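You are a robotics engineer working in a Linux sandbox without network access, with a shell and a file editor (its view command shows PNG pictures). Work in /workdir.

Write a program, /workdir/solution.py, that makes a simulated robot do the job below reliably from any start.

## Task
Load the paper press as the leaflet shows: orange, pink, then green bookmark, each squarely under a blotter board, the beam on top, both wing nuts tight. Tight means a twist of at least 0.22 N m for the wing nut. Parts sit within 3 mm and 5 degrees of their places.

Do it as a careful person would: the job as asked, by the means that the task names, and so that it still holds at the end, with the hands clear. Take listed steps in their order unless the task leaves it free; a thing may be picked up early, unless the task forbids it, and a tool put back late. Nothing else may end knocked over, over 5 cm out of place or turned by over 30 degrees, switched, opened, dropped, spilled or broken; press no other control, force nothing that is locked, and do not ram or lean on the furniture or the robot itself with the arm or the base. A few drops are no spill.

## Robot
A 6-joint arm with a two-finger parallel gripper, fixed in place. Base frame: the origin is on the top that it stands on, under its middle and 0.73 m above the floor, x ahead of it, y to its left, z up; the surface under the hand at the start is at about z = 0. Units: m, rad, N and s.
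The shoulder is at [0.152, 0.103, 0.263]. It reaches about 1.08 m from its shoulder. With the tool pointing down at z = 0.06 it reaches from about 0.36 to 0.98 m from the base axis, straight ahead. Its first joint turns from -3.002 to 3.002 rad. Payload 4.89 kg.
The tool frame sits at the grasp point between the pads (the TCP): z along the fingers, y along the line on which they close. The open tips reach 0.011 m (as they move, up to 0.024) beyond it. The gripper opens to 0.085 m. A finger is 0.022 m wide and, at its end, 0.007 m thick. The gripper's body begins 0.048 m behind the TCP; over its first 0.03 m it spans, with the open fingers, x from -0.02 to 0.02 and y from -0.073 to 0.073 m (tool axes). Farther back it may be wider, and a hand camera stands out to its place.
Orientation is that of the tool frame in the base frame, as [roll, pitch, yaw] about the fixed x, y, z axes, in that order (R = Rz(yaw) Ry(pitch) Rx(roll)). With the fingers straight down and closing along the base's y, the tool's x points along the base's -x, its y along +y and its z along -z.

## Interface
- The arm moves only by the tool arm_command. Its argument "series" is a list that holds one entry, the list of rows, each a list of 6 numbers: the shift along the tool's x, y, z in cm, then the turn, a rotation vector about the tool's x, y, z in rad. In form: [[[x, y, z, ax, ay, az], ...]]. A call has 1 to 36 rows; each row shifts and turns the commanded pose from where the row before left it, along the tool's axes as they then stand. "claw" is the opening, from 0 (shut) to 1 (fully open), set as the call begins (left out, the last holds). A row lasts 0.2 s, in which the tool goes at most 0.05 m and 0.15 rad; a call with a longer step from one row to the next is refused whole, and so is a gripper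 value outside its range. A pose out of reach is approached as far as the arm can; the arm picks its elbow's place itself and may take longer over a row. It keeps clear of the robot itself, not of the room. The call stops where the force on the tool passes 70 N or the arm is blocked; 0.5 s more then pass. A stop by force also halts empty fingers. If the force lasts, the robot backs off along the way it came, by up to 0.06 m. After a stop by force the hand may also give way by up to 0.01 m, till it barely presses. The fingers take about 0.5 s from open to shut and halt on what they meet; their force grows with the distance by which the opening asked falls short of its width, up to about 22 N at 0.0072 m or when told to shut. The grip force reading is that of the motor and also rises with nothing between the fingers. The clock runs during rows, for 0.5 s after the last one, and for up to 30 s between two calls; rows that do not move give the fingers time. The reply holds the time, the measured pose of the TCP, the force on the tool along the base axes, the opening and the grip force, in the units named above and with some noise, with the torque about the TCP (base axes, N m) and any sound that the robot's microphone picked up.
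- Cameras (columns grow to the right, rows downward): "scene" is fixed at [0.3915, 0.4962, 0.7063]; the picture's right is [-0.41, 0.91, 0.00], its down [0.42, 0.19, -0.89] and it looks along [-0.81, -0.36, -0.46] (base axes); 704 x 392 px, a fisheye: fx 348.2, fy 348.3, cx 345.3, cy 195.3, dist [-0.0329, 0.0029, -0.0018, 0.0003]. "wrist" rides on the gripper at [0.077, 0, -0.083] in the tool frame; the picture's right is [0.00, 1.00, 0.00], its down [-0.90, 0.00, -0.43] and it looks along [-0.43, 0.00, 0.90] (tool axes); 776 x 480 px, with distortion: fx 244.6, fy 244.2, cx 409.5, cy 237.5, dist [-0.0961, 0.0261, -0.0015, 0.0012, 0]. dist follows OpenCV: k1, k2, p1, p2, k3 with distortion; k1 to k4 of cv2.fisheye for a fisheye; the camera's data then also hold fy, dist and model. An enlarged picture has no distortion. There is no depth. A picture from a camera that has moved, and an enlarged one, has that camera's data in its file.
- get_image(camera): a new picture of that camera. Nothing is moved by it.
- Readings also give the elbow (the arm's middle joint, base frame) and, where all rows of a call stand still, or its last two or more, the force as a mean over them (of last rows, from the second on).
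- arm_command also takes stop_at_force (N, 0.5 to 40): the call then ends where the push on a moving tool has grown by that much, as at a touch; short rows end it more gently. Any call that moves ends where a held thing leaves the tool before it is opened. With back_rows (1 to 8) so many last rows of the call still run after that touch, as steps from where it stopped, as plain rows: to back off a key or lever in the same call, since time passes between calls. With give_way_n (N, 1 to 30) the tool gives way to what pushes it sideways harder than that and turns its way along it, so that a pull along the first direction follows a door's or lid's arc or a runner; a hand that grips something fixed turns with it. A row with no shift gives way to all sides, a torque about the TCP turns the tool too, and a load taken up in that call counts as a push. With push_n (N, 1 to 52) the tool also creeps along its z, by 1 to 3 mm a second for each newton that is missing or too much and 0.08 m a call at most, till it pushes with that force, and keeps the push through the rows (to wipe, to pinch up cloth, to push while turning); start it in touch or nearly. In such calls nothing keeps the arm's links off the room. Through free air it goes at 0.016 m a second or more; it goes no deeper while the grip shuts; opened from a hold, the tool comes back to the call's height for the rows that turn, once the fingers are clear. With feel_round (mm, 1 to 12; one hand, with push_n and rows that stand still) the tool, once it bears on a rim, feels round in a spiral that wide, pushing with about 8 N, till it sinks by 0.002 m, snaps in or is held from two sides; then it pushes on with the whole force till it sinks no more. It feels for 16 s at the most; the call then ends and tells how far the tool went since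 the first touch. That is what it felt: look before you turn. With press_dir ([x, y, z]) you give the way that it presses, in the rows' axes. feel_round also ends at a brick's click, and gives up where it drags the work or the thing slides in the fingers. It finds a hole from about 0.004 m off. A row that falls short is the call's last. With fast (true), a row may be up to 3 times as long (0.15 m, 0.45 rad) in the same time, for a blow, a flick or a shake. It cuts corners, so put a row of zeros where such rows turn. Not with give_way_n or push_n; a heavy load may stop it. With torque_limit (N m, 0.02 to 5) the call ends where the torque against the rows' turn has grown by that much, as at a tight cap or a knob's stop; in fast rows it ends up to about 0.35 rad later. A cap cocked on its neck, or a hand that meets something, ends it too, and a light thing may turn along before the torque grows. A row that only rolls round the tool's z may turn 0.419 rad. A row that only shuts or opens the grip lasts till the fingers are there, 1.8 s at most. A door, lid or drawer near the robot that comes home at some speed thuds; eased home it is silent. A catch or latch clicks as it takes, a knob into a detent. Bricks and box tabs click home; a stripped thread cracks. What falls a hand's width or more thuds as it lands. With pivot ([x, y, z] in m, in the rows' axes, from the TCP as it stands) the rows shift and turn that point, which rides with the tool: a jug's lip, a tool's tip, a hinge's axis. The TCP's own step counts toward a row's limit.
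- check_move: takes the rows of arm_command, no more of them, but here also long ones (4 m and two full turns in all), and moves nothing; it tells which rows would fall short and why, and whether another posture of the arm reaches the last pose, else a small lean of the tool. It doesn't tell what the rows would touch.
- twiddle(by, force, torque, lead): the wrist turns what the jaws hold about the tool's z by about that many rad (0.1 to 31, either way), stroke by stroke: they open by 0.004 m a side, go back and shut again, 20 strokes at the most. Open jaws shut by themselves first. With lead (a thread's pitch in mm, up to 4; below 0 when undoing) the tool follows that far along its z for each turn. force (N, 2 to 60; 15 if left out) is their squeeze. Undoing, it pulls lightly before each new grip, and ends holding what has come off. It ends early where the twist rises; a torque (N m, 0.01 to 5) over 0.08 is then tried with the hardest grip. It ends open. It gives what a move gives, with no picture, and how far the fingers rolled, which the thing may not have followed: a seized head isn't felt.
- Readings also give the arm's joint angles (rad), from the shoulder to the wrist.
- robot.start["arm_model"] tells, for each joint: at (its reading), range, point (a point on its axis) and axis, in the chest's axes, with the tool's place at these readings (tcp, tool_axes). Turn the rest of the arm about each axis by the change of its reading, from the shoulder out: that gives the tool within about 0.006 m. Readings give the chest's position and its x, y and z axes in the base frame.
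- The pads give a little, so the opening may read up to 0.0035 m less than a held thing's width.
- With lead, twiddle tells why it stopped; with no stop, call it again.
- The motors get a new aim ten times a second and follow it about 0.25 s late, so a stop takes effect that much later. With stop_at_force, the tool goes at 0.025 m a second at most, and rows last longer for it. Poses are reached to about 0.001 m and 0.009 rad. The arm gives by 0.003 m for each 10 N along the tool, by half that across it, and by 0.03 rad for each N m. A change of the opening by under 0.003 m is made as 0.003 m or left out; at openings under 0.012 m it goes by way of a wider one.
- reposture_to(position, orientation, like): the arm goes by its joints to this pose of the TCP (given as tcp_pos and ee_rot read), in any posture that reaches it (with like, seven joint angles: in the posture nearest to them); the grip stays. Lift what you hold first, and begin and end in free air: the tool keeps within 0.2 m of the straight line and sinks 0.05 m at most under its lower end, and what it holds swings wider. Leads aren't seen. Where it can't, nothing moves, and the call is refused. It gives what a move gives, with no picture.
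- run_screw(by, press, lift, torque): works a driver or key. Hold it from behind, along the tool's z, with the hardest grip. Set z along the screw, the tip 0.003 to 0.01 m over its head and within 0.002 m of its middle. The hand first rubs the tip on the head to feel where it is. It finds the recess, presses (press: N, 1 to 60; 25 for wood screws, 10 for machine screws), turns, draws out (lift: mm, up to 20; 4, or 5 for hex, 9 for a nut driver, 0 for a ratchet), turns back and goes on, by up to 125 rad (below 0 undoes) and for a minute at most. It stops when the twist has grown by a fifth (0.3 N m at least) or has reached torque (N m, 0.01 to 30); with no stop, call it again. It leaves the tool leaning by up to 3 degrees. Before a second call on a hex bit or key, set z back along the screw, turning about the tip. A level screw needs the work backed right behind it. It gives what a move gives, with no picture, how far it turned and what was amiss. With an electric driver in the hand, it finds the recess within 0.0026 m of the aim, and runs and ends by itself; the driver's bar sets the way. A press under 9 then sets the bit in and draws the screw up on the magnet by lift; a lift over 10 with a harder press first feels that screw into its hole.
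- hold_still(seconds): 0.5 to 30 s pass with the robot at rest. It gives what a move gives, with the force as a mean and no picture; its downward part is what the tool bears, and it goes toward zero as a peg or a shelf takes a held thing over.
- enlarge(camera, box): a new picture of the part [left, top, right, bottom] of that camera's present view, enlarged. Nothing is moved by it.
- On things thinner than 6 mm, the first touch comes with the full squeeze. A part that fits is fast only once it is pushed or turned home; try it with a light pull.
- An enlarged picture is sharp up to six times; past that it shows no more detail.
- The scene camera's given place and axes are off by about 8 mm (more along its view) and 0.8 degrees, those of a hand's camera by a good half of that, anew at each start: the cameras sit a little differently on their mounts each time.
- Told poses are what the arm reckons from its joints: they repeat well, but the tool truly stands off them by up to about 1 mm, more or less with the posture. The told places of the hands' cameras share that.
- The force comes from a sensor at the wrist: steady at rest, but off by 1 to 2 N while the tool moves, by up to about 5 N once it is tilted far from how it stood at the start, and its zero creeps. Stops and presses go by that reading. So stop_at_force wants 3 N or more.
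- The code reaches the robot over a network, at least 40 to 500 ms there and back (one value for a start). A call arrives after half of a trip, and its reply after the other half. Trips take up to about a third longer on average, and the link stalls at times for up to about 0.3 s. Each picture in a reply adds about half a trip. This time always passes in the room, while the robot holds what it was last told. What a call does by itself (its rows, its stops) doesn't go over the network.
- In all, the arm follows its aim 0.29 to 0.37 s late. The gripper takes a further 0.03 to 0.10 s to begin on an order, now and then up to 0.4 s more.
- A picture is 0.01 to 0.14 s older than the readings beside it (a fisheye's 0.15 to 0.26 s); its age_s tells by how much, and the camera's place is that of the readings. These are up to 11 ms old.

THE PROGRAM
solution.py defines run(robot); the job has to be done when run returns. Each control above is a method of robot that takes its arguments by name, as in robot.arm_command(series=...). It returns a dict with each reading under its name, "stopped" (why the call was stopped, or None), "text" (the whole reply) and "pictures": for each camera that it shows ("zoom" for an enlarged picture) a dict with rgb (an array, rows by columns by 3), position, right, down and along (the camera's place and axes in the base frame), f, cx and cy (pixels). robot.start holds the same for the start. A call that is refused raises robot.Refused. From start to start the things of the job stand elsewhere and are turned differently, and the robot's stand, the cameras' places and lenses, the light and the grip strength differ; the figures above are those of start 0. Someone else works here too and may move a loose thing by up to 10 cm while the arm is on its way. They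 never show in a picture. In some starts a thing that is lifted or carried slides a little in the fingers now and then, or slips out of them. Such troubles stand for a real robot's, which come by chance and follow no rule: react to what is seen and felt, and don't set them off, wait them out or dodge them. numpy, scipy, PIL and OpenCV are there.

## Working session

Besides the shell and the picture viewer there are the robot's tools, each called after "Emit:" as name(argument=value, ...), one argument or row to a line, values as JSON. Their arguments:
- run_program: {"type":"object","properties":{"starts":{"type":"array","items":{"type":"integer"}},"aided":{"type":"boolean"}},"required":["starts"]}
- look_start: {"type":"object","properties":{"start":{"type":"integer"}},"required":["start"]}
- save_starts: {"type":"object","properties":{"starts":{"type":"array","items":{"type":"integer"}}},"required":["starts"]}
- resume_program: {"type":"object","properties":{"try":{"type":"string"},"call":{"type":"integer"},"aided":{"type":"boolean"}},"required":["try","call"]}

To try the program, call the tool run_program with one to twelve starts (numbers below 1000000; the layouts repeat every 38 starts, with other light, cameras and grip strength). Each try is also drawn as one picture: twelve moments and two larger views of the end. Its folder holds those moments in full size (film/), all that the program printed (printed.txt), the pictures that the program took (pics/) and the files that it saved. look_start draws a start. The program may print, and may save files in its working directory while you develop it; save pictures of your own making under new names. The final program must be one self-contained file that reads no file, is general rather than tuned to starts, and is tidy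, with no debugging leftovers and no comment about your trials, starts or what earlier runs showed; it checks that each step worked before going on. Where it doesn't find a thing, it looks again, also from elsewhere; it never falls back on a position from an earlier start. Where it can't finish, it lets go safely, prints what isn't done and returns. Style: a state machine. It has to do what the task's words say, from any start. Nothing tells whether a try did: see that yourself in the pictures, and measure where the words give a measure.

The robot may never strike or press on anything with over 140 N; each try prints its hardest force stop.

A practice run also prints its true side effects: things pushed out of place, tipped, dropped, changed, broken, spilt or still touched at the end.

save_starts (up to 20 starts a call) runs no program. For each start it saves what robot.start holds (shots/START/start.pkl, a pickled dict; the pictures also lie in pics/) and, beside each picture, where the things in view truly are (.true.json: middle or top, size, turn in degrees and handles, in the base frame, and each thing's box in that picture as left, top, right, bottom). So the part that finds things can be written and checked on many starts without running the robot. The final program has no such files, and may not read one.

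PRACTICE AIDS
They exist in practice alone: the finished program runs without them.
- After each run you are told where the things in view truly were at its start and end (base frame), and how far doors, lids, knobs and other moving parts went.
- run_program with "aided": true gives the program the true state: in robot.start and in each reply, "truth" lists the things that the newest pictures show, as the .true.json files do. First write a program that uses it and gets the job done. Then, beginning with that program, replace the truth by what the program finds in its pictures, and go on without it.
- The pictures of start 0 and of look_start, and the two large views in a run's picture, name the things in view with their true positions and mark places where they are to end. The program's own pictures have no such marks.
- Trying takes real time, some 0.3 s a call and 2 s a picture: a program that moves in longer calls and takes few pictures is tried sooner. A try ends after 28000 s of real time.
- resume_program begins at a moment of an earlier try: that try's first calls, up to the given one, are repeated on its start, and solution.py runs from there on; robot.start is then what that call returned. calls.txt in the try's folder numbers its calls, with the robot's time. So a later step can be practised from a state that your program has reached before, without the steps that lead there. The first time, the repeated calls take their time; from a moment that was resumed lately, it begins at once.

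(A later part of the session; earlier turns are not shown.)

```bash
cd /workdir && cat dev/trace.py dev/lib.py dev/sub.py dev/sum.py dev/lg.sh dev/at.py; python tab.py; ls runs | tail -20
```

```text
# ---- dev tracing (not part of the final program)
import pickle as _pk, time as _t, traceback as _tb
_LOG=open('log.txt','w'); _SHOTS=[]
np.set_printoptions(precision=2,suppress=True,linewidth=200)
def _log(*a): print(*a,file=_LOG,flush=True)
def _fr(f): return '(%.1f %.1f %.1f|%.1f %.1f %.1f)'%(*(f[:3,3]*1e3),*np.degrees(rotvec_of(f[:3,:3] if f[2,2]>-.2 else f[:3,:3]@np.diag([1.,-1,-1]))))
def _sh(v):
    if isinstance(v,np.ndarray) and v.shape==(4,4): return _fr(v)
    if isinstance(v,(float,np.floating)): return '%.4f'%v
    if isinstance(v,(list,tuple)): return '['+' '.join(_sh(x) for x in v[:6])+']'
    if isinstance(v,Fit): return 'Fit%s s%.2f seen%.2f %s'%(_fr(v.frame),v.score,v.seen,v.sides)
    if isinstance(v,np.ndarray) and v.shape==(3,): return str(np.round(v*1e3))
    if callable(v): return getattr(v,'__name__','fn')
    return str(v)[:60] if isinstance(v,(str,int,bool,np.ndarray,np.bool_,type(None))) else type(v).__name__
_note=Arm.note; _N=[0,0.]
def _note2(s,r):
    _note(s,r); _N[1]=r['time_s']
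    extra=[l for l in r['text'].split('\n') if l.split(':')[0] not in ('time_s','tcp_pos','ee_rot','ft_force','wrist_torque','gripper_width','grip_force','joint angles','elbow','chest position','chest axes',"joints allow a turn about the tool's z of")]
    _log('      #%d t%.1f %s w%.1f g%.1f F%s Tz%.3f q6 %.2f %s'%(_N[0],r['time_s'],_fr(s.tool),s.opening*1e3,s.squeeze,s.force,s.torque[2],s.roll,' / '.join(extra)))
Arm.note=_note2
_vo=Arm.view_of
def _vo2(s,r):
    v=_vo(s,r); p=r['pictures'].get('zoom') or r['pictures']['wrist']; v.index=len(_SHOTS)
    _SHOTS.append(dict(pic={**p,'rgb':cv2.imencode('.png',np.asarray(p['rgb']))[1]},tool=s.tool.copy(),w=s.opening,mount=s.camera.mount.copy(),cast=s.camera.cast.copy(),offset=s.camera.offset.copy(),truth=r.get('truth'),call=_N[0]))
    _log('      #%d picture %d'%(_N[0],v.index)); return v
Arm.view_of=_vo2
def _wrap(owner,name):
    f=getattr(owner,name) if not isinstance(owner,dict) else owner[name]
    def g(*a,**k):
        if not isinstance(owner,dict) and name not in _QUIET: _log('>',name,*[_sh(x) for x in a[1:]])
        t0=_t.process_time()
        try: r=f(*a,**k)
        except Setback as e: _log('  !',name,'SETBACK',e); raise
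        except Exception: _log(_tb.format_exc()); raise
        x=''
        if name=='measure_held': x=_fr(a[0].arm.held)
        if name=='take_nut': g_=a[0].grip; x='tips %s stands %s span %.4f %s'%(g_.by_tips,g_.stands_it,g_.span,_fr(g_.tool))
        if name=='turn_nut': x=_fr(a[0].threaded[a[1]])
        if name=='check_press': x=_fr(a[0].press)
        _log('  <',name,_sh(r),x,'(%.1fs)'%(_t.process_time()-t0)); return r
    g.__name__=name
    if isinstance(owner,dict): owner[name]=g
    else: setattr(owner,name,g)
_QUIET=('way_clear','measure_held','check_press','press_is_unchanged','is_seated','is_outlined','brass_seen')
for _n,_f in list(vars(Job).items()):
    if callable(_f) and not _n.startswith('_') and _n not in ('seat','press_points','sightings','is_loose','grips_for','hover','overview','obstacles','stud','over_stud','press_boxes','fit_press','is_untried','is_wanted','choose','parking_poses','let_go','side_of','floor_at','forget_nut','brass_in','nut_views','in_lane','seated_tool'): _wrap(Job,_n)
for _n in ('find_parts','calibrate','find_nut','fit_nut','brass_spots'): _wrap(globals(),_n)
class _Count:
    def __init__(s,r): s._r=r; s.start=r.start; s.Refused=r.Refused
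    def __getattr__(s,n):
        def f(**k): _N[0]+=1; return getattr(s._r,n)(**k)
        return f
def _freeze(o):
    if isinstance(o,(Job,Arm,Camera,View,NutGrip)):
        d={k:_freeze(v) for k,v in vars(o).items() if k not in ('robot','overviews','rgb','hidden') and not (k=='camera' and isinstance(o,View)) and not callable(v)}
        return ('OBJ',type(o).__name__,d)
    return copy.deepcopy(o)
def _thaw(o):
    if isinstance(o,tuple) and len(o)==3 and isinstance(o[0],str) and o[0]=='OBJ':
        x=object.__new__(globals()[o[1]]); x.__dict__.update({k:_thaw(v) for k,v in o[2].items()}); return x
    return o
_STATES=[]; _RESUME=globals().get('_RESUME'); _JOB=[]
_init=Job.__init__
def _init2(s,robot):
    _JOB.append(s)
    if _RESUME is None: return _init(s,robot)
    class _NoArm:
        def __init__(s,r): pass
    A=globals()['Arm']; globals()['Arm']=_NoArm; _init(s,robot); globals()['Arm']=A
    s.__dict__.update(_thaw(_RESUME[2]).__dict__); a=s.arm; a.robot=robot; a.first_view.camera=a.camera; a.first_view.rgb=np.zeros((480,776,3)); _N[0]=_RESUME[0]
    first=getattr(s,_RESUME[1])
    def once():
        del s.choose; return first
    s.choose=once
Job.__init__=_init2
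def _state(name):
    f=getattr(Job,name)
    def g(s):
        _STATES.append((_N[0],name,_freeze(s))); _log('== STATE',name,'at call',_N[0]); return f(s)
    g.__name__=name; setattr(Job,name,g)
for _n in list(vars(Job)):
    if _n.split('_')[0] in ('find','take','lay','park','start','finish','recover','drag','carry_part','review','screw','tighten','put') or _n in ('check_layer','carry_part','check_nuts'): _state(_n)
_run=run
def run(robot):
    try: _run(_Count(robot))
    except Exception: _log(_tb.format_exc()); print(_tb.format_exc()[-500:])
    finally:
        _pk.dump(_SHOTS,open('shots.pkl','wb')); _pk.dump(_STATES,open('states.pkl','wb'))
def _reaches(s,*targets):
    t=s.robot.check_move(series=s.series(s.path(targets,0.2,0.4)))['text']; ok='fall short' not in t
    if not ok: _log('   unreachable',_fr(targets[-1]),t.replace('\n',' ')[:200])
    return ok
Arm.reaches=_reaches
import sys,glob,pickle,time
sys.path.insert(0,'/workdir/dev')
for _f in sorted(glob.glob('/workdir/src/*.py')): exec(compile(open(_f).read(),_f,'exec'))
from mont import mont,pic
np.set_printoptions(precision=2,suppress=True,linewidth=170)
def mkview(r,cam): return View(pic(r),cam,pose(*r['tool']),r.get('w',.085))
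def draw(view,fits,scale=1):
    im=cv2.resize(np.clip(view.rgb,0,255).astype(np.uint8),None,fx=scale,fy=scale)
    for f in fits:
        for m in f.matches:
            if m.view is view:
                u=view.project(apply(f.frame,m.points));ag=m.agree(f.frame)
                for p,a,v in zip(u,ag,m.visible): cv2.circle(im,tuple(np.round((p+.5)*scale-.5).astype(int)),1,(0,255,0) if a else (255,0,0) if v else (0,0,255),-1)
    return im
def data():
    for f in sorted(glob.glob('/workdir/runs/012_*/shots.pkl')): yield int(f.split('start')[1].split('/')[0]),pickle.load(open(f,'rb'))
NAME={'press base':'base','blotter board':'board','press beam':'beam','beam rest':'beam rest','orange bookmark':'orange','pink bookmark':'pink','green bookmark':'green'}
def truth(T,kind):
    return [flat_pose([*t['centre'][:2],{'base':.03,'beam rest':.008}.get(kind,t['foot_top_z'][1])],np.radians(t['yaw'])) for t in T if NAME.get(t['name'])==kind]
def shots(run):
    """views of a traced run"""
    S=pickle.load(open(glob.glob(f'/workdir/runs/{run}')[0]+'/shots.pkl','rb')); out=[]
    for s in S:
        cam=Camera(); cam.mount,cam.cast,cam.offset=s['mount'],s['cast'],s.get('offset',np.zeros(3))
        v=View({**s['pic'],'rgb':cv2.imdecode(s['pic']['rgb'],1)},cam,s['tool'],s['w']); v.truth=s['truth']; v.call=s['call']; v.w=s['w']; out.append(v)
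    return out
def F6(x,y,z,a,b,c): return pose(np.array([x,y,z])/1e3,turn(np.radians([a,b,c])))
def view_from(s):
    cam=Camera(); cam.mount,cam.cast,cam.offset=s['mount'],s['cast'],s.get('offset',np.zeros(3))
    v=View({**s['pic'],'rgb':cv2.imdecode(s['pic']['rgb'],1)},cam,s['tool'],s['w']); v.truth=s['truth']; v.call=s['call']; v.w=s['w']; return v
def sub(p,*pairs):
    p='/workdir/'+p; s=open(p).read()
    for a,b in pairs:
        assert a in s,'MISSING: '+a
        s=s.replace(a,b)
    open(p,'w').write(s)
def between(p,a,b,new):
    """replace from marker a up to (not incl.) marker b"""
    p='/workdir/'+p; s=open(p).read(); i=s.index(a); j=s.index(b,i) if b else len(s)
    open(p,'w').write(s[:i]+new+s[j:])
"""sum.py RUN : states and setbacks of each start of a run"""
import sys,glob,re
for d in sorted(glob.glob('/workdir/runs/%s_*'%sys.argv[1])):
    try: L=open(d+'/log.txt').read().split('\n')
    except: print(d,'no log'); continue
    out=[];last=None
    for i,l in enumerate(L):
        m=re.match(r'== STATE (\w+) at call (\d+)',l)
        if m:
            n=m[1]
            if n=='recover': out.append('\n   !! %s: %s ->'%(m[2],re.sub(r'.*SETBACK ','',L[i-1])[:70]))
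            elif n!=last and (len(sys.argv)>2 or n.split('_')[0] in ('find','drag','park','review','finish','put','start')): out.append('%s:%s'%(n.replace('find_','f'),m[2]))
            last=n
        if 'heard' in l: out.append('[%s@%s]'%(re.search(r'heard: (\w+)',l)[1],l.split()[0]))
        if 'Traceback' in l: out.append('TRACEBACK')
    print(d.split('/')[-1],' '.join(out))
#!/bin/bash
# lg.sh RUN from to [all] : log between two calls
awk -v a=$2 -v b=$3 -v all=$4 '{ if (match($0,/^ +#[0-9]+/)) { n=substr($0,RSTART,RLENGTH); gsub(/[ #]/,"",n); n+=0; isn=1 } else isn=0; if (n>=a && n<=b && (all!="" || !isn || $0 ~ /stopped|reach|heard|picture/)) print }' /workdir/runs/$1*/log.txt | sed 's/the force on the tool changed by as much as was asked.*/FORCE/; s/; the commanded pose.*//; s/ mean force.*//; s/^ \+/ /' | cut -c1-200
"""at.py cols scale RUN:call ... : pictures by call number"""
exec(open('/workdir/dev/lib.py').read())
ims=[];lab=[];C={}
for a in sys.argv[3:]:
    run,calls=a.split(':')
    S=C.setdefault(run,pickle.load(open(glob.glob(f'/workdir/runs/{run}')[0]+'/shots.pkl','rb')))
    for c in calls.split(','):
        s=min(S,key=lambda s:abs(s['call']-int(c))); ims.append(view_from(s).rgb); lab.append(s['call'])
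mont(ims,int(sys.argv[1]),'/workdir/pics/m.png',float(sys.argv[2]),lab); print([i.shape for i in ims])
== 0 [0.5525, -0.258, 0.2765]
   board 208,-827 -88|board 289,-825 -88|board 371,-822 -88|green 222,-288 -78|orange 302,-271 -78|pink 383,-254 -78|base 251,-547 -87|beam 416,-512 -85|leaflet 570,-558 -91|nut 90,-628 -162 t90|nut 352,-668 -85 t90
== 1 [0.4103, -0.2311, 0.2817]
   board 227,-818 -87|board 309,-814 -87|board 391,-811 -87|green 235,-266 -94|orange 317,-272 -94|orange t-shirt 301,53 0|pink 399,-278 -94|base 241,-544 -92|beam 415,-530 -90|leaflet 556,-534 -89|shirt basket 310,50 0|nut 117,-386 -23 t90|nut 144,-603 -23 t90
== 2 [0.4142, -0.2478, 0.3082]
   board 215,-817 -83|board 296,-808 -83|board 378,-798 -83|green 210,-278 -91|orange 292,-280 -91|orange t-shirt 301,53 0|pink 374,-281 -91|base 245,-530 -90|beam 415,-530 -90|leaflet 560,-551 -91|shirt basket 310,50 0|nut 302,-628 91 t90|nut 333,-402 52 t90
== 3 [0.1142, -0.6241, 0.258]
   board 227,-846 -79|board 308,-831 -79|board 388,-816 -79|green 216,-289 -77|orange 296,-270 -77|pink 376,-251 -77|base 246,-530 -87|beam 415,-530 -90|nut 131,-556 4 t90|nut 351,-439 69 t90
== 4 [0.1833, -0.567, 0.3039]
   board 214,-861 -95|board 296,-869 -95|board 377,-877 -95|green 222,-311 -103|orange 302,-330 -103|pink 381,-349 -103|base 241,-599 -90|beam 415,-580 -90|leaflet 571,-580 -91|nut 152,-652 -65 t90|nut 314,-588 103 t90
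== 5 [-0.1775, -0.7554, 0.2766]
   board 224,-803 -82|board 305,-792 -82|board 386,-781 -82|green 210,-277 -87|orange 292,-273 -87|pink 374,-270 -87|base 245,-530 -90|beam 415,-530 -90|nut 159,-495 18 t90|nut 316,-472 -80 t90
== 6 [0.038, -0.4678, 0.3492]
   board 241,-762 -92|board 323,-765 -92|board 405,-768 -92|green 238,-229 -98|orange 319,-240 -98|pink 400,-251 -98|base 245,-480 -90|beam 415,-480 -90|nut 119,-385 102 t90|nut 340,-585 150 t90
== 7 [0.4291, -0.2309, 0.3095]
   board 237,-819 -94|board 319,-824 -94|board 401,-830 -94|green 237,-274 -90|orange 319,-274 -90|orange t-shirt 301,53 0|pink 401,-274 -90|base 245,-530 -90|beam 415,-530 -90|leaflet 562,-530 -89|shirt basket 310,50 0|nut 38,-641 144 t90|nut 118,-581 132 t90
== 8 [0.3964, -0.4065, 0.3124]
   board 234,-772 -92|board 316,-774 -92|board 398,-777 -92|green 242,-237 -86|orange 324,-231 -86|pink 406,-224 -86|base 248,-485 -92|beam 415,-480 -90|leaflet 568,-453 -92|nut 111,-535 155 t90|nut 338,-615 -55 t90
== 9 [0.2439, -0.4982, 0.2971]
   board 237,-793 -96|board 319,-802 -96|board 400,-811 -96|green 207,-289 -87|orange 289,-285 -87|pink 371,-280 -87|base 245,-530 -90|beam 417,-509 -87|leaflet 565,-519 -91|nut 137,-475 -80 t90|nut 324,-525 121 t90
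== 10 [0.3348, -0.3258, 0.2591]
   board 208,-797 -101|board 288,-813 -101|board 369,-829 -101|green 233,-280 -88|orange 315,-277 -88|orange t-shirt 301,53 0|pink 397,-274 -88|base 245,-530 -90|beam 415,-530 -90|leaflet 557,-526 -90|shirt basket 310,50 0|nut 332,-633 14 t90|nut 360,-385 4 t90
== 11 [0.172, -0.4208, 0.3412]
   board 219,-728 -86|board 301,-722 -86|board 383,-716 -86|green 212,-166 -95|orange 294,-173 -95|pink 376,-181 -95|base 256,-440 -89|beam 419,-428 -87|nut 70,-492 -33 t90|nut 135,-447 53 t90
== 12 [0.4575, -0.1925, 0.3206]
   board 245,-715 -89|board 327,-714 -89|board 409,-713 -89|green 208,-191 -86|orange 290,-186 -86|pink 372,-181 -86|base 245,-430 -90|beam 415,-430 -90|leaflet 565,-413 -90|nut 113,-503 173 t90|nut 337,-570 -174
== 13 [0.5868, -0.2057, 0.3061]
   board 239,-741 -89|board 321,-739 -89|board 403,-737 -89|green 220,-227 -85|orange 302,-220 -85|pink 383,-213 -85|base 249,-483 -91|beam 416,-467 -92|leaflet 566,-497 -92|nut 347,-541 91 t90|nut 355,-464 -107 t90
== 14 [0.5267, -0.2486, 0.2679]
   board 212,-873 -95|board 294,-880 -95|board 375,-886 -95|green 227,-330 -94|orange 309,-336 -94|orange t-shirt 301,3 0|pink 390,-342 -94|base 245,-598 -89|beam 415,-580 -90|leaflet 564,-570 -92|shirt basket 310,0 0|nut 352,-552 70 t90|nut 357,-630 -90
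== 15 [-0.1922, -0.7519, 0.3061]
   board 234,-808 -88|board 316,-805 -88|board 397,-802 -88|green 220,-271 -92|orange 301,-274 -92|pink 383,-278 -92|base 245,-530 -90|beam 419,-530 -95|nut 127,-700 166 t90|nut 337,-544 -89 t90
== 16 [-0.0071, -0.4738, 0.324]
   board 234,-731 -91|board 316,-732 -91|board 398,-733 -91|green 240,-189 -88|orange 322,-186 -88|pink 404,-183 -88|base 245,-430 -90|beam 416,-446 -95|nut 139,-496 -105 t90|nut 147,-394 -32 t90
== 17 [0.0311, -0.5939, 0.2779]
   board 221,-819 -93|board 303,-824 -93|board 385,-829 -93|green 234,-293 -86|orange 316,-288 -86|pink 398,-282 -86|base 240,-555 -90|beam 415,-530 -90|nut 33,-631 10 t90|nut 136,-619 -132 t90
== 18 [0.1419, -0.5655, 0.3238]
   board 229,-819 -88|board 311,-817 -88|board 393,-814 -88|green 233,-285 -90|orange 315,-285 -90|pink 397,-285 -90|base 245,-530 -90|beam 417,-520 -88|nut 145,-359 -20 t90|nut 319,-608 -130 t90
== 19 [0.3123, -0.4551, 0.3351]
   board 234,-825 -93|board 316,-829 -93|board 398,-833 -93|green 216,-261 -99|orange 297,-274 -99|pink 378,-287 -99|base 245,-530 -90|beam 415,-530 -90|leaflet 564,-547 -89|nut 340,-396 -19|nut 358,-557 69 t90
== 20 [-0.1181, -0.7674, 0.2656]
   board 231,-796 -91|board 313,-798 -91|board 395,-799 -91|green 210,-296 -82|orange 291,-285 -82|pink 372,-274 -82|base 245,-530 -90|beam 415,-530 -90|nut 107,-638 -21 t90|nut 324,-654 58 t90
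== 21 [0.3118, -0.4484, 0.3286]
   board 204,-816 -83|board 286,-806 -83|board 367,-796 -83|green 239,-268 -99|orange 320,-281 -99|pink 401,-293 -99|base 245,-530 -90|beam 417,-532 -95|leaflet 567,-517 -90|nut 93,-585 -79 t90|nut 326,-473 153 t90
== 22 [0.3955, -0.2951, 0.2972]
   board 242,-771 -87|board 324,-766 -87|board 405,-761 -87|green 216,-212 -97|orange 297,-221 -97|pink 379,-231 -97|base 245,-480 -90|beam 415,-480 -90|leaflet 572,-453 -90|nut 5,-611 -46 t90|nut 335,-368 121 t90
== 23 [0.1678, -0.4287, 0.3026]
   board 220,-831 -88|board 302,-827 -88|board 384,-824 -88|green 237,-282 -85|orange 319,-275 -85|pink 401,-268 -85|base 245,-530 -90|beam 416,-555 -88|nut 328,-414 -26 t90|nut 343,-626 80 t90
== 24 [-0.0385, -0.5592, 0.2772]
   board 233,-805 -90|board 315,-805 -90|board 397,-806 -90|green 217,-284 -86|orange 299,-278 -86|pink 381,-272 -86|base 254,-546 -87|beam 415,-530 -90|nut 149,-434 1 t90|nut 356,-648 -97 t90
== 25 [-0.1545, -0.7601, 0.3234]
   board 208,-815 -91|board 290,-817 -91|board 372,-819 -91|green 216,-289 -88|orange 298,-286 -88|pink 380,-283 -88|base 250,-553 -95|beam 415,-530 -90|nut 337,-488 72 t90|nut 367,-400 86 t90
== 26 [0.3568, -0.3996, 0.248]
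   board 240,-857 -86|board 321,-852 -86|board 403,-847 -86|green 226,-295 -110|orange 303,-323 -110|pink 380,-351 -110|base 251,-594 -92|beam 415,-580 -90|leaflet 563,-605 -90|nut 344,-542 -86 t90|nut 352,-655 14 t90
== 27 [0.4307, -0.3895, 0.2904]
   board 210,-835 -82|board 291,-824 -82|board 373,-813 -82|green 235,-289 -89|orange 317,-288 -89|pink 399,-287 -89|base 249,-551 -97|beam 415,-530 -90|leaflet 566,-537 -93|nut 349,-409 -153 t90|nut 355,-623 -21 t90
== 28 [0.3867, -0.4491, 0.3135]
   board 234,-861 -83|board 315,-851 -83|board 396,-841 -83|green 235,-309 -98|orange 317,-320 -98|pink 398,-331 -98|base 245,-580 -90|beam 415,-580 -90|leaflet 570,-588 -91|nut 144,-535 -141 t90|nut 313,-676 -120 t122
== 29 [-0.1424, -0.7628, 0.2529]
   board 222,-815 -94|board 304,-820 -94|board 386,-826 -94|green 231,-265 -98|orange 312,-277 -98|pink 393,-288 -98|base 243,-551 -89|beam 415,-530 -90|nut 124,-731 89 t90|nut 346,-527 -158 t90
== 30 [0.0844, -0.5047, 0.2535]
   board 206,-858 -84|board 288,-849 -84|board 369,-840 -84|green 224,-326 -92|orange 306,-330 -92|pink 388,-333 -92|base 245,-580 -90|beam 415,-580 -90|nut 135,-507 35 t90|nut 346,-445 -156 t90
== 31 [0.1229, -0.4385, 0.3532]
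   board 222,-791 -82|board 303,-779 -82|board 384,-768 -82|green 239,-230 -91|orange 320,-232 -91|pink 402,-234 -91|base 240,-482 -93|beam 415,-480 -90|nut 329,-622 167 t90|nut 346,-377 -165 t90
== 32 [0.3063, -0.3403, 0.2622]
   board 235,-866 -91|board 317,-867 -91|board 399,-869 -91|green 244,-303 -103|orange 324,-321 -103|orange t-shirt 301,3 0|pink 404,-339 -103|base 245,-580 -90|beam 416,-601 -97|leaflet 570,-550 -90|shirt basket 310,0 0|nut 141,-697 119 t90|nut 329,-710 93 t90
== 33 [0.1929, -0.4381, 0.2805]
   board 213,-833 -82|board 295,-822 -82|board 376,-810 -82|green 217,-275 -90|orange 299,-275 -90|pink 381,-274 -90|base 245,-530 -90|beam 415,-530 -90|leaflet 566,-542 -89|nut 155,-439 -146 t90|nut 324,-411 91 t90
== 34 [0.3139, -0.3261, 0.2561]
   board 248,-741 -88|board 330,-738 -88|board 412,-736 -88|green 240,-228 -91|orange 322,-229 -91|pink 404,-231 -91|base 245,-480 -90|beam 415,-480 -90|leaflet 572,-463 -91|nut 136,-402 100 t90|nut 341,-504 -72 t90
== 35 [0.4827, -0.3639, 0.3529]
   board 242,-865 -91|board 324,-867 -91|board 406,-869 -91|green 233,-335 -90|orange 315,-335 -90|pink 397,-335 -90|base 242,-595 -87|beam 420,-552 -92|leaflet 572,-582 -91|nut 134,-627 -30 t90|nut 142,-496 143 t90
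== 36 [-0.2161, -0.7453, 0.2266]
   board 237,-828 -89|board 319,-826 -89|board 401,-825 -89|green 233,-285 -90|orange 315,-285 -90|pink 397,-285 -90|base 265,-533 -91|beam 417,-546 -92|nut 140,-465 -93 t90|nut 165,-569 123 t90
== 37 [0.348, -0.3453, 0.2954]
   board 241,-725 -96|board 323,-734 -96|board 404,-743 -96|green 210,-199 -83|orange 291,-189 -83|pink 373,-179 -83|base 258,-431 -87|beam 415,-430 -90|leaflet 575,-418 -89|nut 104,-558 17 t90|nut 357,-380 -90
('beam rest', (0.24, 0.11, 0.016))
('blotter board', (0.226, 0.056, 0.008))
('blotter rest', (0.2, 0.24, 0.016))
('bookmark rest', (0.15, 0.24, 0.016))
('green bookmark', (0.15, 0.05, 0.002))
('orange bookmark', (0.15, 0.05, 0.002))
('orange t-shirt', ())
('pink bookmark', (0.15, 0.05, 0.002))
('press base', (0.25, 0.09, 0.092))
('press beam', (0.23, 0.044, 0.018))
('press leaflet', (0.42, 0.193, 0.265))
('shirt basket', (0.3, 0.23, 0.085))
('wing nut', (0.041, 0.018, 0.022))
027_start7
028_start7
029_start7
030_start7
031_start7
032_start0
032_start1
032_start11
032_start14
033_start0
033_start1
033_start11
033_start14
034_start11
035_start0
035_start11
035_start12
035_start16
035_start28
035_start4
```

```bash
cd /workdir && python dev/sum.py 035 && cat dev/nuts.py && python dev/nuts.py 035
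```

```text
035_start0 fpress:0 fnut:26 park_nut:40 fnut:47 park_nut:68 fnut:77 
   !! 90: the held part slipped out of the fingers -> fnut:92 
   !! 106: the held part slipped out of the fingers -> fnut:108 
   !! 123: the held part slipped out of the fingers -> fnut:125 park_nut:141 fnut:150 
   !! 163: the held part slipped out of the fingers -> fnut:165 park_nut:181 fnut:190 park_nut:203 fnut:212 park_nut:225 
   !! 229: the held part slipped out of the fingers -> fnut:231 park_nut:246 
   !! 250: a pose was not reached -> park_nut:250 fnut:261 park_nut:274 fnut:283 park_nut:296 fnut:305 park_nut:320 fnut:329 park_nut:342 
   !! 346: the held part slipped out of the fingers -> fnut:348 park_nut:374 fnut:384 park_nut:397 fnut:406 park_nut:419 
   !! 423: the held part slipped out of the fingers -> fnut:425 park_nut:440 fnut:449 
   !! 463: the held part slipped out of the fingers -> fnut:465 fpart:473 fpart:495 
   !! 510: the held part slipped out of the fingers -> fpart:512 fpart:542 fpart:566 fpart:591 fpart:614 fpart:644 fnut:668 start_nut:681 fnut:757 start_nut:770 finish:895
035_start11 fpress:0 fnut:26 
   !! 37: the fingers did not get a wing nut -> fnut:39 park_nut:60 fnut:67 park_nut:88 fnut:96 fpart:102 fpart:132 fpart:156 fpart:182 fpart:213 fpart:250 fpart:279 
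   !! 351: the beam caught on a stud -> put_back:351 review_stack:357 fpart:359 fnut:402 start_nut:415 fnut:493 start_nut:506 finish:632
035_start12 fpress:0 fnut:26 park_nut:52 fnut:59 fpart:65 fpart:91 fpart:115 fpart:138 fpart:169 
   !! 183: the held part slipped out of the fingers -> fpart:185 
   !! 212: the green does not lie in its place -> fpart:214 
   !! 224: the fingers did not get the green -> fpart:226 
   !! 241: the green was not found -> fpart:243 
   !! 253: the green was not found -> fpart:255 
   !! 265: the green was not found -> fpart:267 
   !! 277: the green was not found -> fpart:279 
   !! 289: the green was not found -> fpart:291 
   !! 301: the green was not found -> fpart:303 
   !! 313: the green was not found -> fpart:315 
   !! 325: the green was not found -> fpart:327 
   !! 337: the green was not found -> fpart:339 
   !! 349: the green was not found -> fpart:351 
   !! 369: the fingers did not get the green -> fpart:371 
   !! 386: the green was not found -> fpart:388 
   !! 398: the green was not found -> fpart:400 
   !! 410: the green was not found -> fpart:412 
   !! 422: the green was not found -> fpart:424 
   !! 439: the green was not found -> fpart:441 
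   !! 451: the green was not found -> fpart:453 
   !! 463: the green was not found -> fpart:465 drag_part:489 fpart:495 
   !! 520: the green was not found -> fpart:522 
   !! 537: the green was not found -> fpart:539 
   !! 556: the fingers came down on something at the green -> fpart:558 
   !! 566: the fingers came down on something at the green -> fpart:568 drag_part:573 fpart:578 
   !! 598: the green was not found -> fpart:600 
   !! 620: the green was not found -> fpart:622 
   !! 642: the green was not found -> fpart:644
035_start16 fpress:0 fnut:26 park_nut:39 fnut:46 park_nut:67 fnut:75 fpart:81 fpart:109 fpart:136 fpart:159 fpart:190 fpart:218 fpart:251 fnut:278 start_nut:291 fnut:369 start_nut:382 fnut:523 
   !! 557: a wing nut was not found -> fnut:575 
   !! 589: the held part slipped out of the fingers -> fnut:607 
   !! 621: the held part slipped out of the fingers -> fnut:639 
   !! 653: the held part slipped out of the fingers -> fnut:671 
   !! 685: the held part slipped out of the fingers -> fnut:703 
   !! 717: the held part slipped out of the fingers -> fnut:735 
   !! 756: the held part slipped out of the fingers -> fnut:774 
   !! 788: the held part slipped out of the fingers -> fnut:806 
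   !! 827: the held part slipped out of the fingers -> fnut:845 
   !! 867: the held part slipped out of the fingers -> fnut:885 
   !! 906: the held part slipped out of the fingers -> fnut:924 
   !! 938: the held part slipped out of the fingers -> fnut:956 
   !! 977: the held part slipped out of the fingers -> 
   !! 990: the press is not to be seen -> finish:1054
035_start28 fpress:0 fnut:26 park_nut:39 fnut:46 park_nut:60 fnut:67 park_nut:80 fnut:87 park_nut:100 fnut:107 park_nut:120 fnut:127 park_nut:148 fnut:156 fpart:162 
   !! 177: the held part slipped out of the fingers -> fpart:179 drag_part:188 fpart:193 fpart:220 fpart:255 
   !! 268: the held part slipped out of the fingers -> fpart:270 fpart:298 fpart:334 
   !! 344: the part is caught and cannot be lifted -> put_back:344 review_stack:347 fpart:349 fpart:372 
   !! 391: the held part slipped out of the fingers -> put_back:391 
   !! 393: the held part slipped out of the fingers -> fpart:395 
   !! 415: the held part slipped out of the fingers -> put_back:415 
   !! 416: the held part slipped out of the fingers -> fpart:418 fpart:447 fnut:473 start_nut:486 fnut:562 start_nut:575 finish:712
035_start4 fpress:0 fnut:26 park_nut:39 fnut:46 park_nut:67 fnut:75 fpart:81 fpart:108 fpart:138 fpart:160 fpart:190 fpart:216 fpart:248 
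   !! 262: the press is not as it was left -> put_back:262 review_stack:265 fpart:267 drag_part:271 fpart:277 drag_part:286 fpart:291 drag_part:295 fpart:300 drag_part:304 fpart:309 
   !! 317: the fingers came down on something at the beam -> fpart:319 
   !! 327: the fingers came down on something at the beam -> fpart:329 drag_part:334 fpart:339 
   !! 353: the fingers came down on something at the beam -> fpart:355 
   !! 363: the fingers came down on something at the beam -> fpart:365 drag_part:370 fpart:375 
   !! 388: the fingers came down on something at the beam -> fpart:390 
   !! 398: the fingers came down on something at the beam -> fpart:400 drag_part:405 fpart:410 
   !! 423: the fingers came down on something at the beam -> fpart:425 
   !! 434: the fingers came down on something at the beam -> fpart:436 drag_part:441 fpart:446 
   !! 459: the fingers came down on something at the beam -> fpart:461 
   !! 469: the fingers came down on something at the beam -> fpart:471 drag_part:476 fpart:482 
   !! 495: the fingers came down on something at the beam -> fpart:497 
   !! 506: the fingers came down on something at the beam -> fpart:508 drag_part:513 fpart:518 
   !! 531: the fingers came down on something at the beam -> fpart:533 
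   !! 541: the fingers came down on something at the beam -> fpart:543 drag_part:548 fpart:553 
   !! 566: the fingers came down on something at the beam ->
"""nuts.py RUN_start... : each take of a nut"""
import sys,glob,re,pickle
sys.path.insert(0,'/workdir/dev')
from lib import *
for pat in sys.argv[1:]:
  for d in sorted(glob.glob('/workdir/runs/%s*'%pat)):
    S=pickle.load(open(d+'/states.pkl','rb')); L=open(d+'/log.txt').read().split('\n')
    calls={}
    for l in L:
        m=re.match(r' +#(\d+) t',l)
        if m: calls[int(m[1])]=l
    print('==',d.split('/')[-1])
    for i,(c,n,o) in enumerate(S):
        if n!='take_nut': continue
        J=o[2]; nut=J['nut']; c2,n2,o2=S[i+1]; g=o2[2]['grip']
        t=nut[:3,2]; wing=np.degrees(np.arcsin(abs(nut[2,0])))
        s='%4d nut(%4.0f %4.0f %4.1f) tilt %3.0f wing %2.0f'%(c,*nut[:3,3]*1e3,np.degrees(tilt_of(nut)),wing)
        if g:
            g=g[2]; h=g['held']; left=np.degrees(tilt_of(pose(rotation=pointing_down(0,STANDING_LEAN))@h))
            s+=' | tips %d stands %d span %.1f lean %3.0f left %3.0f tipflat %s'%(g['by_tips'],g['stands_it'],g['span']*1e3,np.degrees(np.arcsin(g['tool'][2,0])),left,np.round((apply(h,TIP_FLATS).mean(0)-(0,0,finger_reach(g['span'])))*1e3,1))
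        ws=[re.search(r' w([\d.]+) g([\d.]+)',calls[k]).groups() for k in range(c2-2,c2+1) if k in calls]
        s+=' w '+' '.join('%s/%s'%w for w in ws)+' -> '+n2
        if n2=='park_nut':
            c3,n3,_=S[i+2]; s+=' '+n3
            st=[calls[k] for k in range(c2,c3+1) if k in calls and 'force on' in calls[k]]
            if st: s+=' '+re.search(r'\((.*?)\|',st[0])[1]
        print(s)
== 035_start0
  32 nut(  93 -638  8.3) tilt  92 wing  0 | tips 1 stands 1 span 41.0 lean   0 left  23 tipflat [-3.  -0.  -6.8] w 40.8/10.3 40.8/10.4 40.8/21.1 -> park_nut find_nut 50.3 -531.6 26.3
  61 nut( 363 -666  8.7) tilt  91 wing  2 | tips 0 stands 0 span 22.1 lean   0 left  90 tipflat [-0.  -4.5 -7.5] w 19.2/21.5 19.2/21.6 19.2/21.6 -> park_nut find_nut -10.2 -599.5 25.7
  83 nut(  -7 -609  8.4) tilt  91 wing 21 | tips 1 stands 1 span 39.7 lean   0 left  22 tipflat [-3.  -0.  -7.1] w 39.6/10.2 39.6/11.0 0.0/17.8 -> recover
 100 nut(  10 -641  8.0) tilt  89 wing 20 | tips 1 stands 1 span 40.1 lean   0 left  22 tipflat [-3.   0.  -7.3] w 48.0/0.1 36.8/3.6 34.8/0.0 -> recover
 117 nut(   8 -642  7.4) tilt  89 wing 19 | tips 1 stands 1 span 40.2 lean   0 left  22 tipflat [-3.   0.  -6.6] w 48.0/0.1 36.8/4.4 34.8/0.1 -> recover
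 134 nut(   5 -643  7.8) tilt  90 wing 21 | tips 0 stands 0 span 22.0 lean   0 left  90 tipflat [-0.  -4.5 -6.8] w 20.8/22.4 20.8/21.5 20.8/21.5 -> park_nut find_nut -10.0 -599.5 24.3
 156 nut( -10 -609  7.7) tilt  91 wing 19 | tips 1 stands 1 span 40.0 lean   0 left  22 tipflat [-3.  -0.  -6.4] w 39.6/10.6 39.6/9.9 0.0/15.6 -> recover
 173 nut(   2 -617  8.1) tilt  91 wing 21 | tips 0 stands 0 span 22.3 lean   0 left  91 tipflat [ 0.  -4.6 -6.8] w 20.8/21.4 20.8/21.8 20.8/22.3 -> park_nut find_nut -10.0 -599.8 24.8
 196 nut( -10 -610  7.9) tilt  91 wing 21 | tips 0 stands 0 span 22.2 lean   0 left  91 tipflat [ 0.  -4.6 -6.7] w 20.8/22.0 20.8/21.3 20.8/22.4 -> park_nut find_nut -9.9 -600.0 25.5
 218 nut( -10 -610  7.8) tilt  91 wing 21 | tips 0 stands 0 span 22.2 lean   0 left  91 tipflat [ 0.  -4.6 -6.6] w 20.8/22.2 20.8/22.3 20.8/21.6 -> park_nut recover
 239 nut(  72 -445  8.0) tilt  92 wing 20 | tips 0 stands 0 span 22.5 lean   0 left  92 tipflat [ 0.1 -4.7 -6.4] w 20.8/21.3 20.8/21.0 20.8/21.8 -> park_nut recover
 267 nut(  50 -651  6.3) tilt  91 wing 20 | tips 0 stands 0 span 22.3 lean   0 left  91 tipflat [ 0.  -4.6 -4.9] w 21.2/21.4 21.2/22.1 21.2/22.1 -> park_nut find_nut -9.4 -600.5 25.3
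 289 nut( -10 -610  7.7) tilt  90 wing 21 | tips 0 stands 0 span 22.1 lean   0 left  90 tipflat [ 0.  -4.5 -6.6] w 20.8/21.6 20.8/21.7 20.8/22.4 -> park_nut find_nut -9.9 -599.5 24.4
 311 nut( -10 -610  8.2) tilt  91 wing 21 | tips 0 stands 0 span 22.2 lean   0 left  91 tipflat [ 0.  -4.6 -7. ] w 20.8/21.6 20.8/21.9 20.8/21.9 -> park_nut find_nut -10.1 -600.5 25.7
 335 nut( -10 -611  7.4) tilt  91 wing 21 | tips 0 stands 0 span 22.1 lean   0 left  90 tipflat [ 0.  -4.5 -6.3] w 20.8/21.9 20.8/21.5 20.8/22.0 -> park_nut recover
 356 nut( -21 -580  8.0) tilt  93 wing 21 | tips 0 stands 0 span 22.5 lean   0 left  92 tipflat [-5.9 -4.7 -6.3] w 16.4/15.8 16.4/15.7 16.4/16.2 -> park_nut find_nut -4.2 -599.9 25.9
 390 nut( -16 -604  7.7) tilt  92 wing 20 | tips 0 stands 0 span 22.4 lean   0 left  91 tipflat [ 0.1 -4.6 -6.1] w 20.8/21.8 20.8/21.8 20.8/22.6 -> park_nut find_nut -9.2 -600.7 25.5
 412 nut(  -9 -611  7.9) tilt  91 wing 20 | tips 1 stands 1 span 39.9 lean   0 left  22 tipflat [-3.  -0.  -6.6] w 39.6/10.3 39.6/10.6 39.6/20.6 -> park_nut recover
 433 nut(  31 -679  8.2) tilt  93 wing 20 | tips 0 stands 0 span 22.5 lean   0 left  90 tipflat [-0.1 -4.7 -6.5] w 20.8/21.8 20.8/21.8 20.8/21.4 -> park_nut find_nut -9.9 -600.0 25.1
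 455 nut( -10 -610  8.9) tilt  92 wing 21 | tips 1 stands 1 span 39.6 lean   0 left  23 tipflat [-3.   0.  -7.4] w 39.6/11.8 39.6/12.1 0.0/17.6 -> recover
 674 nut(  51 -525 -0.9) tilt   0 wing  0 | tips 1 stands 0 span 41.0 lean   0 left  69 tipflat [ 0.  0. -8.] w 40.8/10.5 40.8/10.8 40.8/21.4 -> start_nut
 763 nut(  -5 -626 -0.2) tilt   0 wing  0 | tips 1 stands 0 span 41.0 lean   0 left  69 tipflat [ 0. -0. -8.] w 40.8/10.3 40.8/10.4 40.8/21.9 -> start_nut
== 035_start11
  32 nut(  75 -482  8.7) tilt  91 wing  2 | tips 1 stands 1 span 41.1 lean   0 left  23 tipflat [-3.   0.  -7.3] w 49.3/0.1 49.3/0.1 36.0/0.1 -> recover
  52 nut(  60 -551  7.3) tilt  89 wing 19 | tips 1 stands 1 span 40.0 lean   0 left  20 tipflat [-3.  -0.  -6.5] w 39.7/10.3 39.7/10.7 39.7/20.8 -> park_nut find_nut 50.2 -532.0 26.2
  81 nut( 126 -440  8.8) tilt  91 wing  2 | tips 1 stands 1 span 41.1 lean   0 left  23 tipflat [-3.  -0.  -7.4] w 40.9/10.3 40.9/10.5 40.9/20.9 -> park_nut find_nut 50.1 -611.8 25.7
 408 nut(  50 -526 -0.5) tilt   0 wing  0 | tips 1 stands 0 span 41.0 lean   0 left  69 tipflat [ 0. -0. -8.] w 40.9/13.3 40.9/12.3 40.9/21.3 -> start_nut
 499 nut(  50 -603 -0.5) tilt   0 wing  0 | tips 1 stands 0 span 41.0 lean   0 left  69 tipflat [ 0.  0. -8.] w 40.9/12.5 40.9/12.9 40.9/21.3 -> start_nut
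== 035_start12
  45 nut( 111 -515  8.6) tilt  91 wing  1 | tips 1 stands 1 span 41.0 lean   0 left  22 tipflat [-3.   0.  -7.4] w 40.9/12.6 40.9/12.2 40.9/30.0 -> park_nut find_nut 49.6 -531.0 23.4
== 035_start16
  32 nut( 149 -499  9.0) tilt  92 wing  2 | tips 1 stands 1 span 41.1 lean   0 left  23 tipflat [-3.   0.  -7.4] w 40.8/11.7 40.8/12.3 40.8/24.0 -> park_nut find_nut 49.3 -531.6 26.0
  60 nut( 153 -385  8.5) tilt  91 wing  3 | tips 1 stands 1 span 41.1 lean   0 left  22 tipflat [-3.   0.  -7.3] w 40.8/12.0 40.8/12.7 40.8/23.7 -> park_nut find_nut 49.5 -611.3 26.7
 284 nut(  49 -526 -0.2) tilt   0 wing  0 | tips 1 stands 0 span 41.0 lean   0 left  69 tipflat [ 0.  0. -8.] w 40.8/12.1 40.8/11.6 40.8/24.0 -> start_nut
 375 nut(  50 -606 -0.2) tilt   0 wing  0 | tips 1 stands 0 span 41.0 lean   0 left  69 tipflat [ 0.  0. -8.] w 40.8/12.0 40.8/11.6 40.8/23.2 -> start_nut
 583 nut( 245 -332 77.1) tilt   0 wing  0 | tips 1 stands 0 span 41.0 lean   0 left  69 tipflat [ 0.  0. -8.] w 49.2/0.1 40.8/11.4 35.1/0.1 -> recover
 615 nut( 245 -332 76.7) tilt   0 wing  0 | tips 1 stands 0 span 41.0 lean   0 left  69 tipflat [-0.  0. -8.] w 49.2/0.2 40.8/12.5 35.1/0.1 -> recover
 647 nut( 245 -332 77.1) tilt   0 wing  0 | tips 1 stands 0 span 41.0 lean   0 left  69 tipflat [ 0.  0. -8.] w 49.2/0.0 40.8/11.6 35.1/0.0 -> recover
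 679 nut( 244 -331 76.7) tilt   0 wing  0 | tips 1 stands 0 span 41.0 lean   0 left  69 tipflat [ 0.  0. -8.] w 49.2/0.0 40.8/12.0 35.1/0.0 -> recover
 711 nut( 243 -331 76.8) tilt   0 wing  0 | tips 1 stands 0 span 41.0 lean   0 left  69 tipflat [-0.  0. -8.] w 49.2/0.0 40.8/11.8 36.0/0.2 -> recover
 750 nut( 242 -330 76.7) tilt   0 wing  0 | tips 1 stands 0 span 41.0 lean   0 left  69 tipflat [ 0.  0. -8.] w 48.9/0.1 40.8/11.6 34.8/0.0 -> recover
 782 nut( 242 -329 76.6) tilt   0 wing  0 | tips 1 stands 0 span 41.0 lean   0 left  69 tipflat [ 0.  0. -8.] w 49.2/0.0 40.8/11.8 34.5/0.1 -> recover
 821 nut( 242 -329 76.8) tilt   0 wing  0 | tips 1 stands 0 span 41.0 lean   0 left  69 tipflat [ 0.  0. -8.] w 49.2/0.1 40.8/11.8 35.1/0.1 -> recover
 860 nut( 242 -329 76.7) tilt   0 wing  0 | tips 1 stands 0 span 41.0 lean   0 left  69 tipflat [ 0.  0. -8.] w 49.2/0.0 40.8/12.3 35.1/0.1 -> recover
 900 nut( 243 -328 76.8) tilt   0 wing  0 | tips 1 stands 0 span 41.0 lean   0 left  69 tipflat [ 0.  0. -8.] w 49.2/0.0 40.8/11.6 35.7/0.1 -> recover
 932 nut( 243 -328 77.1) tilt   0 wing  0 | tips 1 stands 0 span 41.0 lean   0 left  69 tipflat [ 0.  0. -8.] w 49.2/0.0 40.8/12.3 36.3/0.1 -> recover
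 971 nut( 243 -327 77.1) tilt   0 wing  0 | tips 1 stands 0 span 41.0 lean   0 left  69 tipflat [ 0.  0. -8.] w 49.2/0.1 40.8/12.1 35.1/0.0 -> recover
== 035_start28
  32 nut( 321 -681 12.6) tilt 125 wing  0 | tips 1 stands 1 span 41.1 lean   0 left  58 tipflat [-0.  -0.  -2.7] w 41.3/14.3 41.3/13.7 41.3/28.3 -> park_nut find_nut 50.7 -535.1 22.1
  52 nut(  48 -516 12.0) tilt 124 wing  0 | tips 1 stands 1 span 41.0 lean   0 left  55 tipflat [-3.  -0.  -2.3] w 41.3/14.1 41.3/14.6 41.3/27.9 -> park_nut find_nut 50.3 -534.6 25.9
  73 nut(  49 -516 12.4) tilt 124 wing  1 | tips 1 stands 1 span 41.1 lean   0 left  55 tipflat [-3.  -0.  -2.8] w 40.9/13.5 40.9/13.7 40.9/28.2 -> park_nut find_nut 50.1 -534.0 25.8
  93 nut(  51 -516 12.9) tilt 124 wing  1 | tips 1 stands 1 span 41.1 lean   0 left  55 tipflat [-3.  -0.  -3.2] w 40.9/13.8 40.9/14.1 40.9/28.1 -> park_nut find_nut 49.4 -533.1 26.1
 113 nut(  45 -525  7.8) tilt  91 wing 20 | tips 1 stands 1 span 39.8 lean   0 left  22 tipflat [-3.   0.  -6.7] w 39.6/14.1 39.6/13.7 39.6/27.7 -> park_nut find_nut 49.8 -531.3 25.0
 141 nut( 151 -544  7.7) tilt  90 wing  0 | tips 1 stands 1 span 41.0 lean   0 left  22 tipflat [-3.  -0.  -6.6] w 40.9/13.9 40.9/14.5 40.9/27.9 -> park_nut find_nut 51.1 -612.3 25.3
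 479 nut(  50 -526 -0.6) tilt   0 wing  0 | tips 1 stands 0 span 41.0 lean   0 left  69 tipflat [ 0. -0. -8.] w 40.9/14.3 40.9/13.7 40.9/27.8 -> start_nut
 568 nut(  51 -604 -0.2) tilt   0 wing  0 | tips 1 stands 0 span 41.0 lean   0 left  69 tipflat [ 0.  0. -8.] w 40.9/13.6 40.9/13.8 40.9/27.8 -> start_nut
== 035_start4
  32 nut( 304 -591  9.4) tilt  93 wing  1 | tips 1 stands 1 span 41.0 lean   0 left  24 tipflat [-3. -0.  0.] w 41.3/12.8 41.3/12.5 41.3/32.3 -> park_nut find_nut 50.3 -538.0 28.9
  60 nut( 162 -648  9.4) tilt  93 wing  2 | tips 1 stands 1 span 41.1 lean   0 left  24 tipflat [-3.   0.  -7.4] w 40.8/12.5 40.8/12.6 40.8/32.0 -> park_nut find_nut 49.8 -610.6 25.8
```

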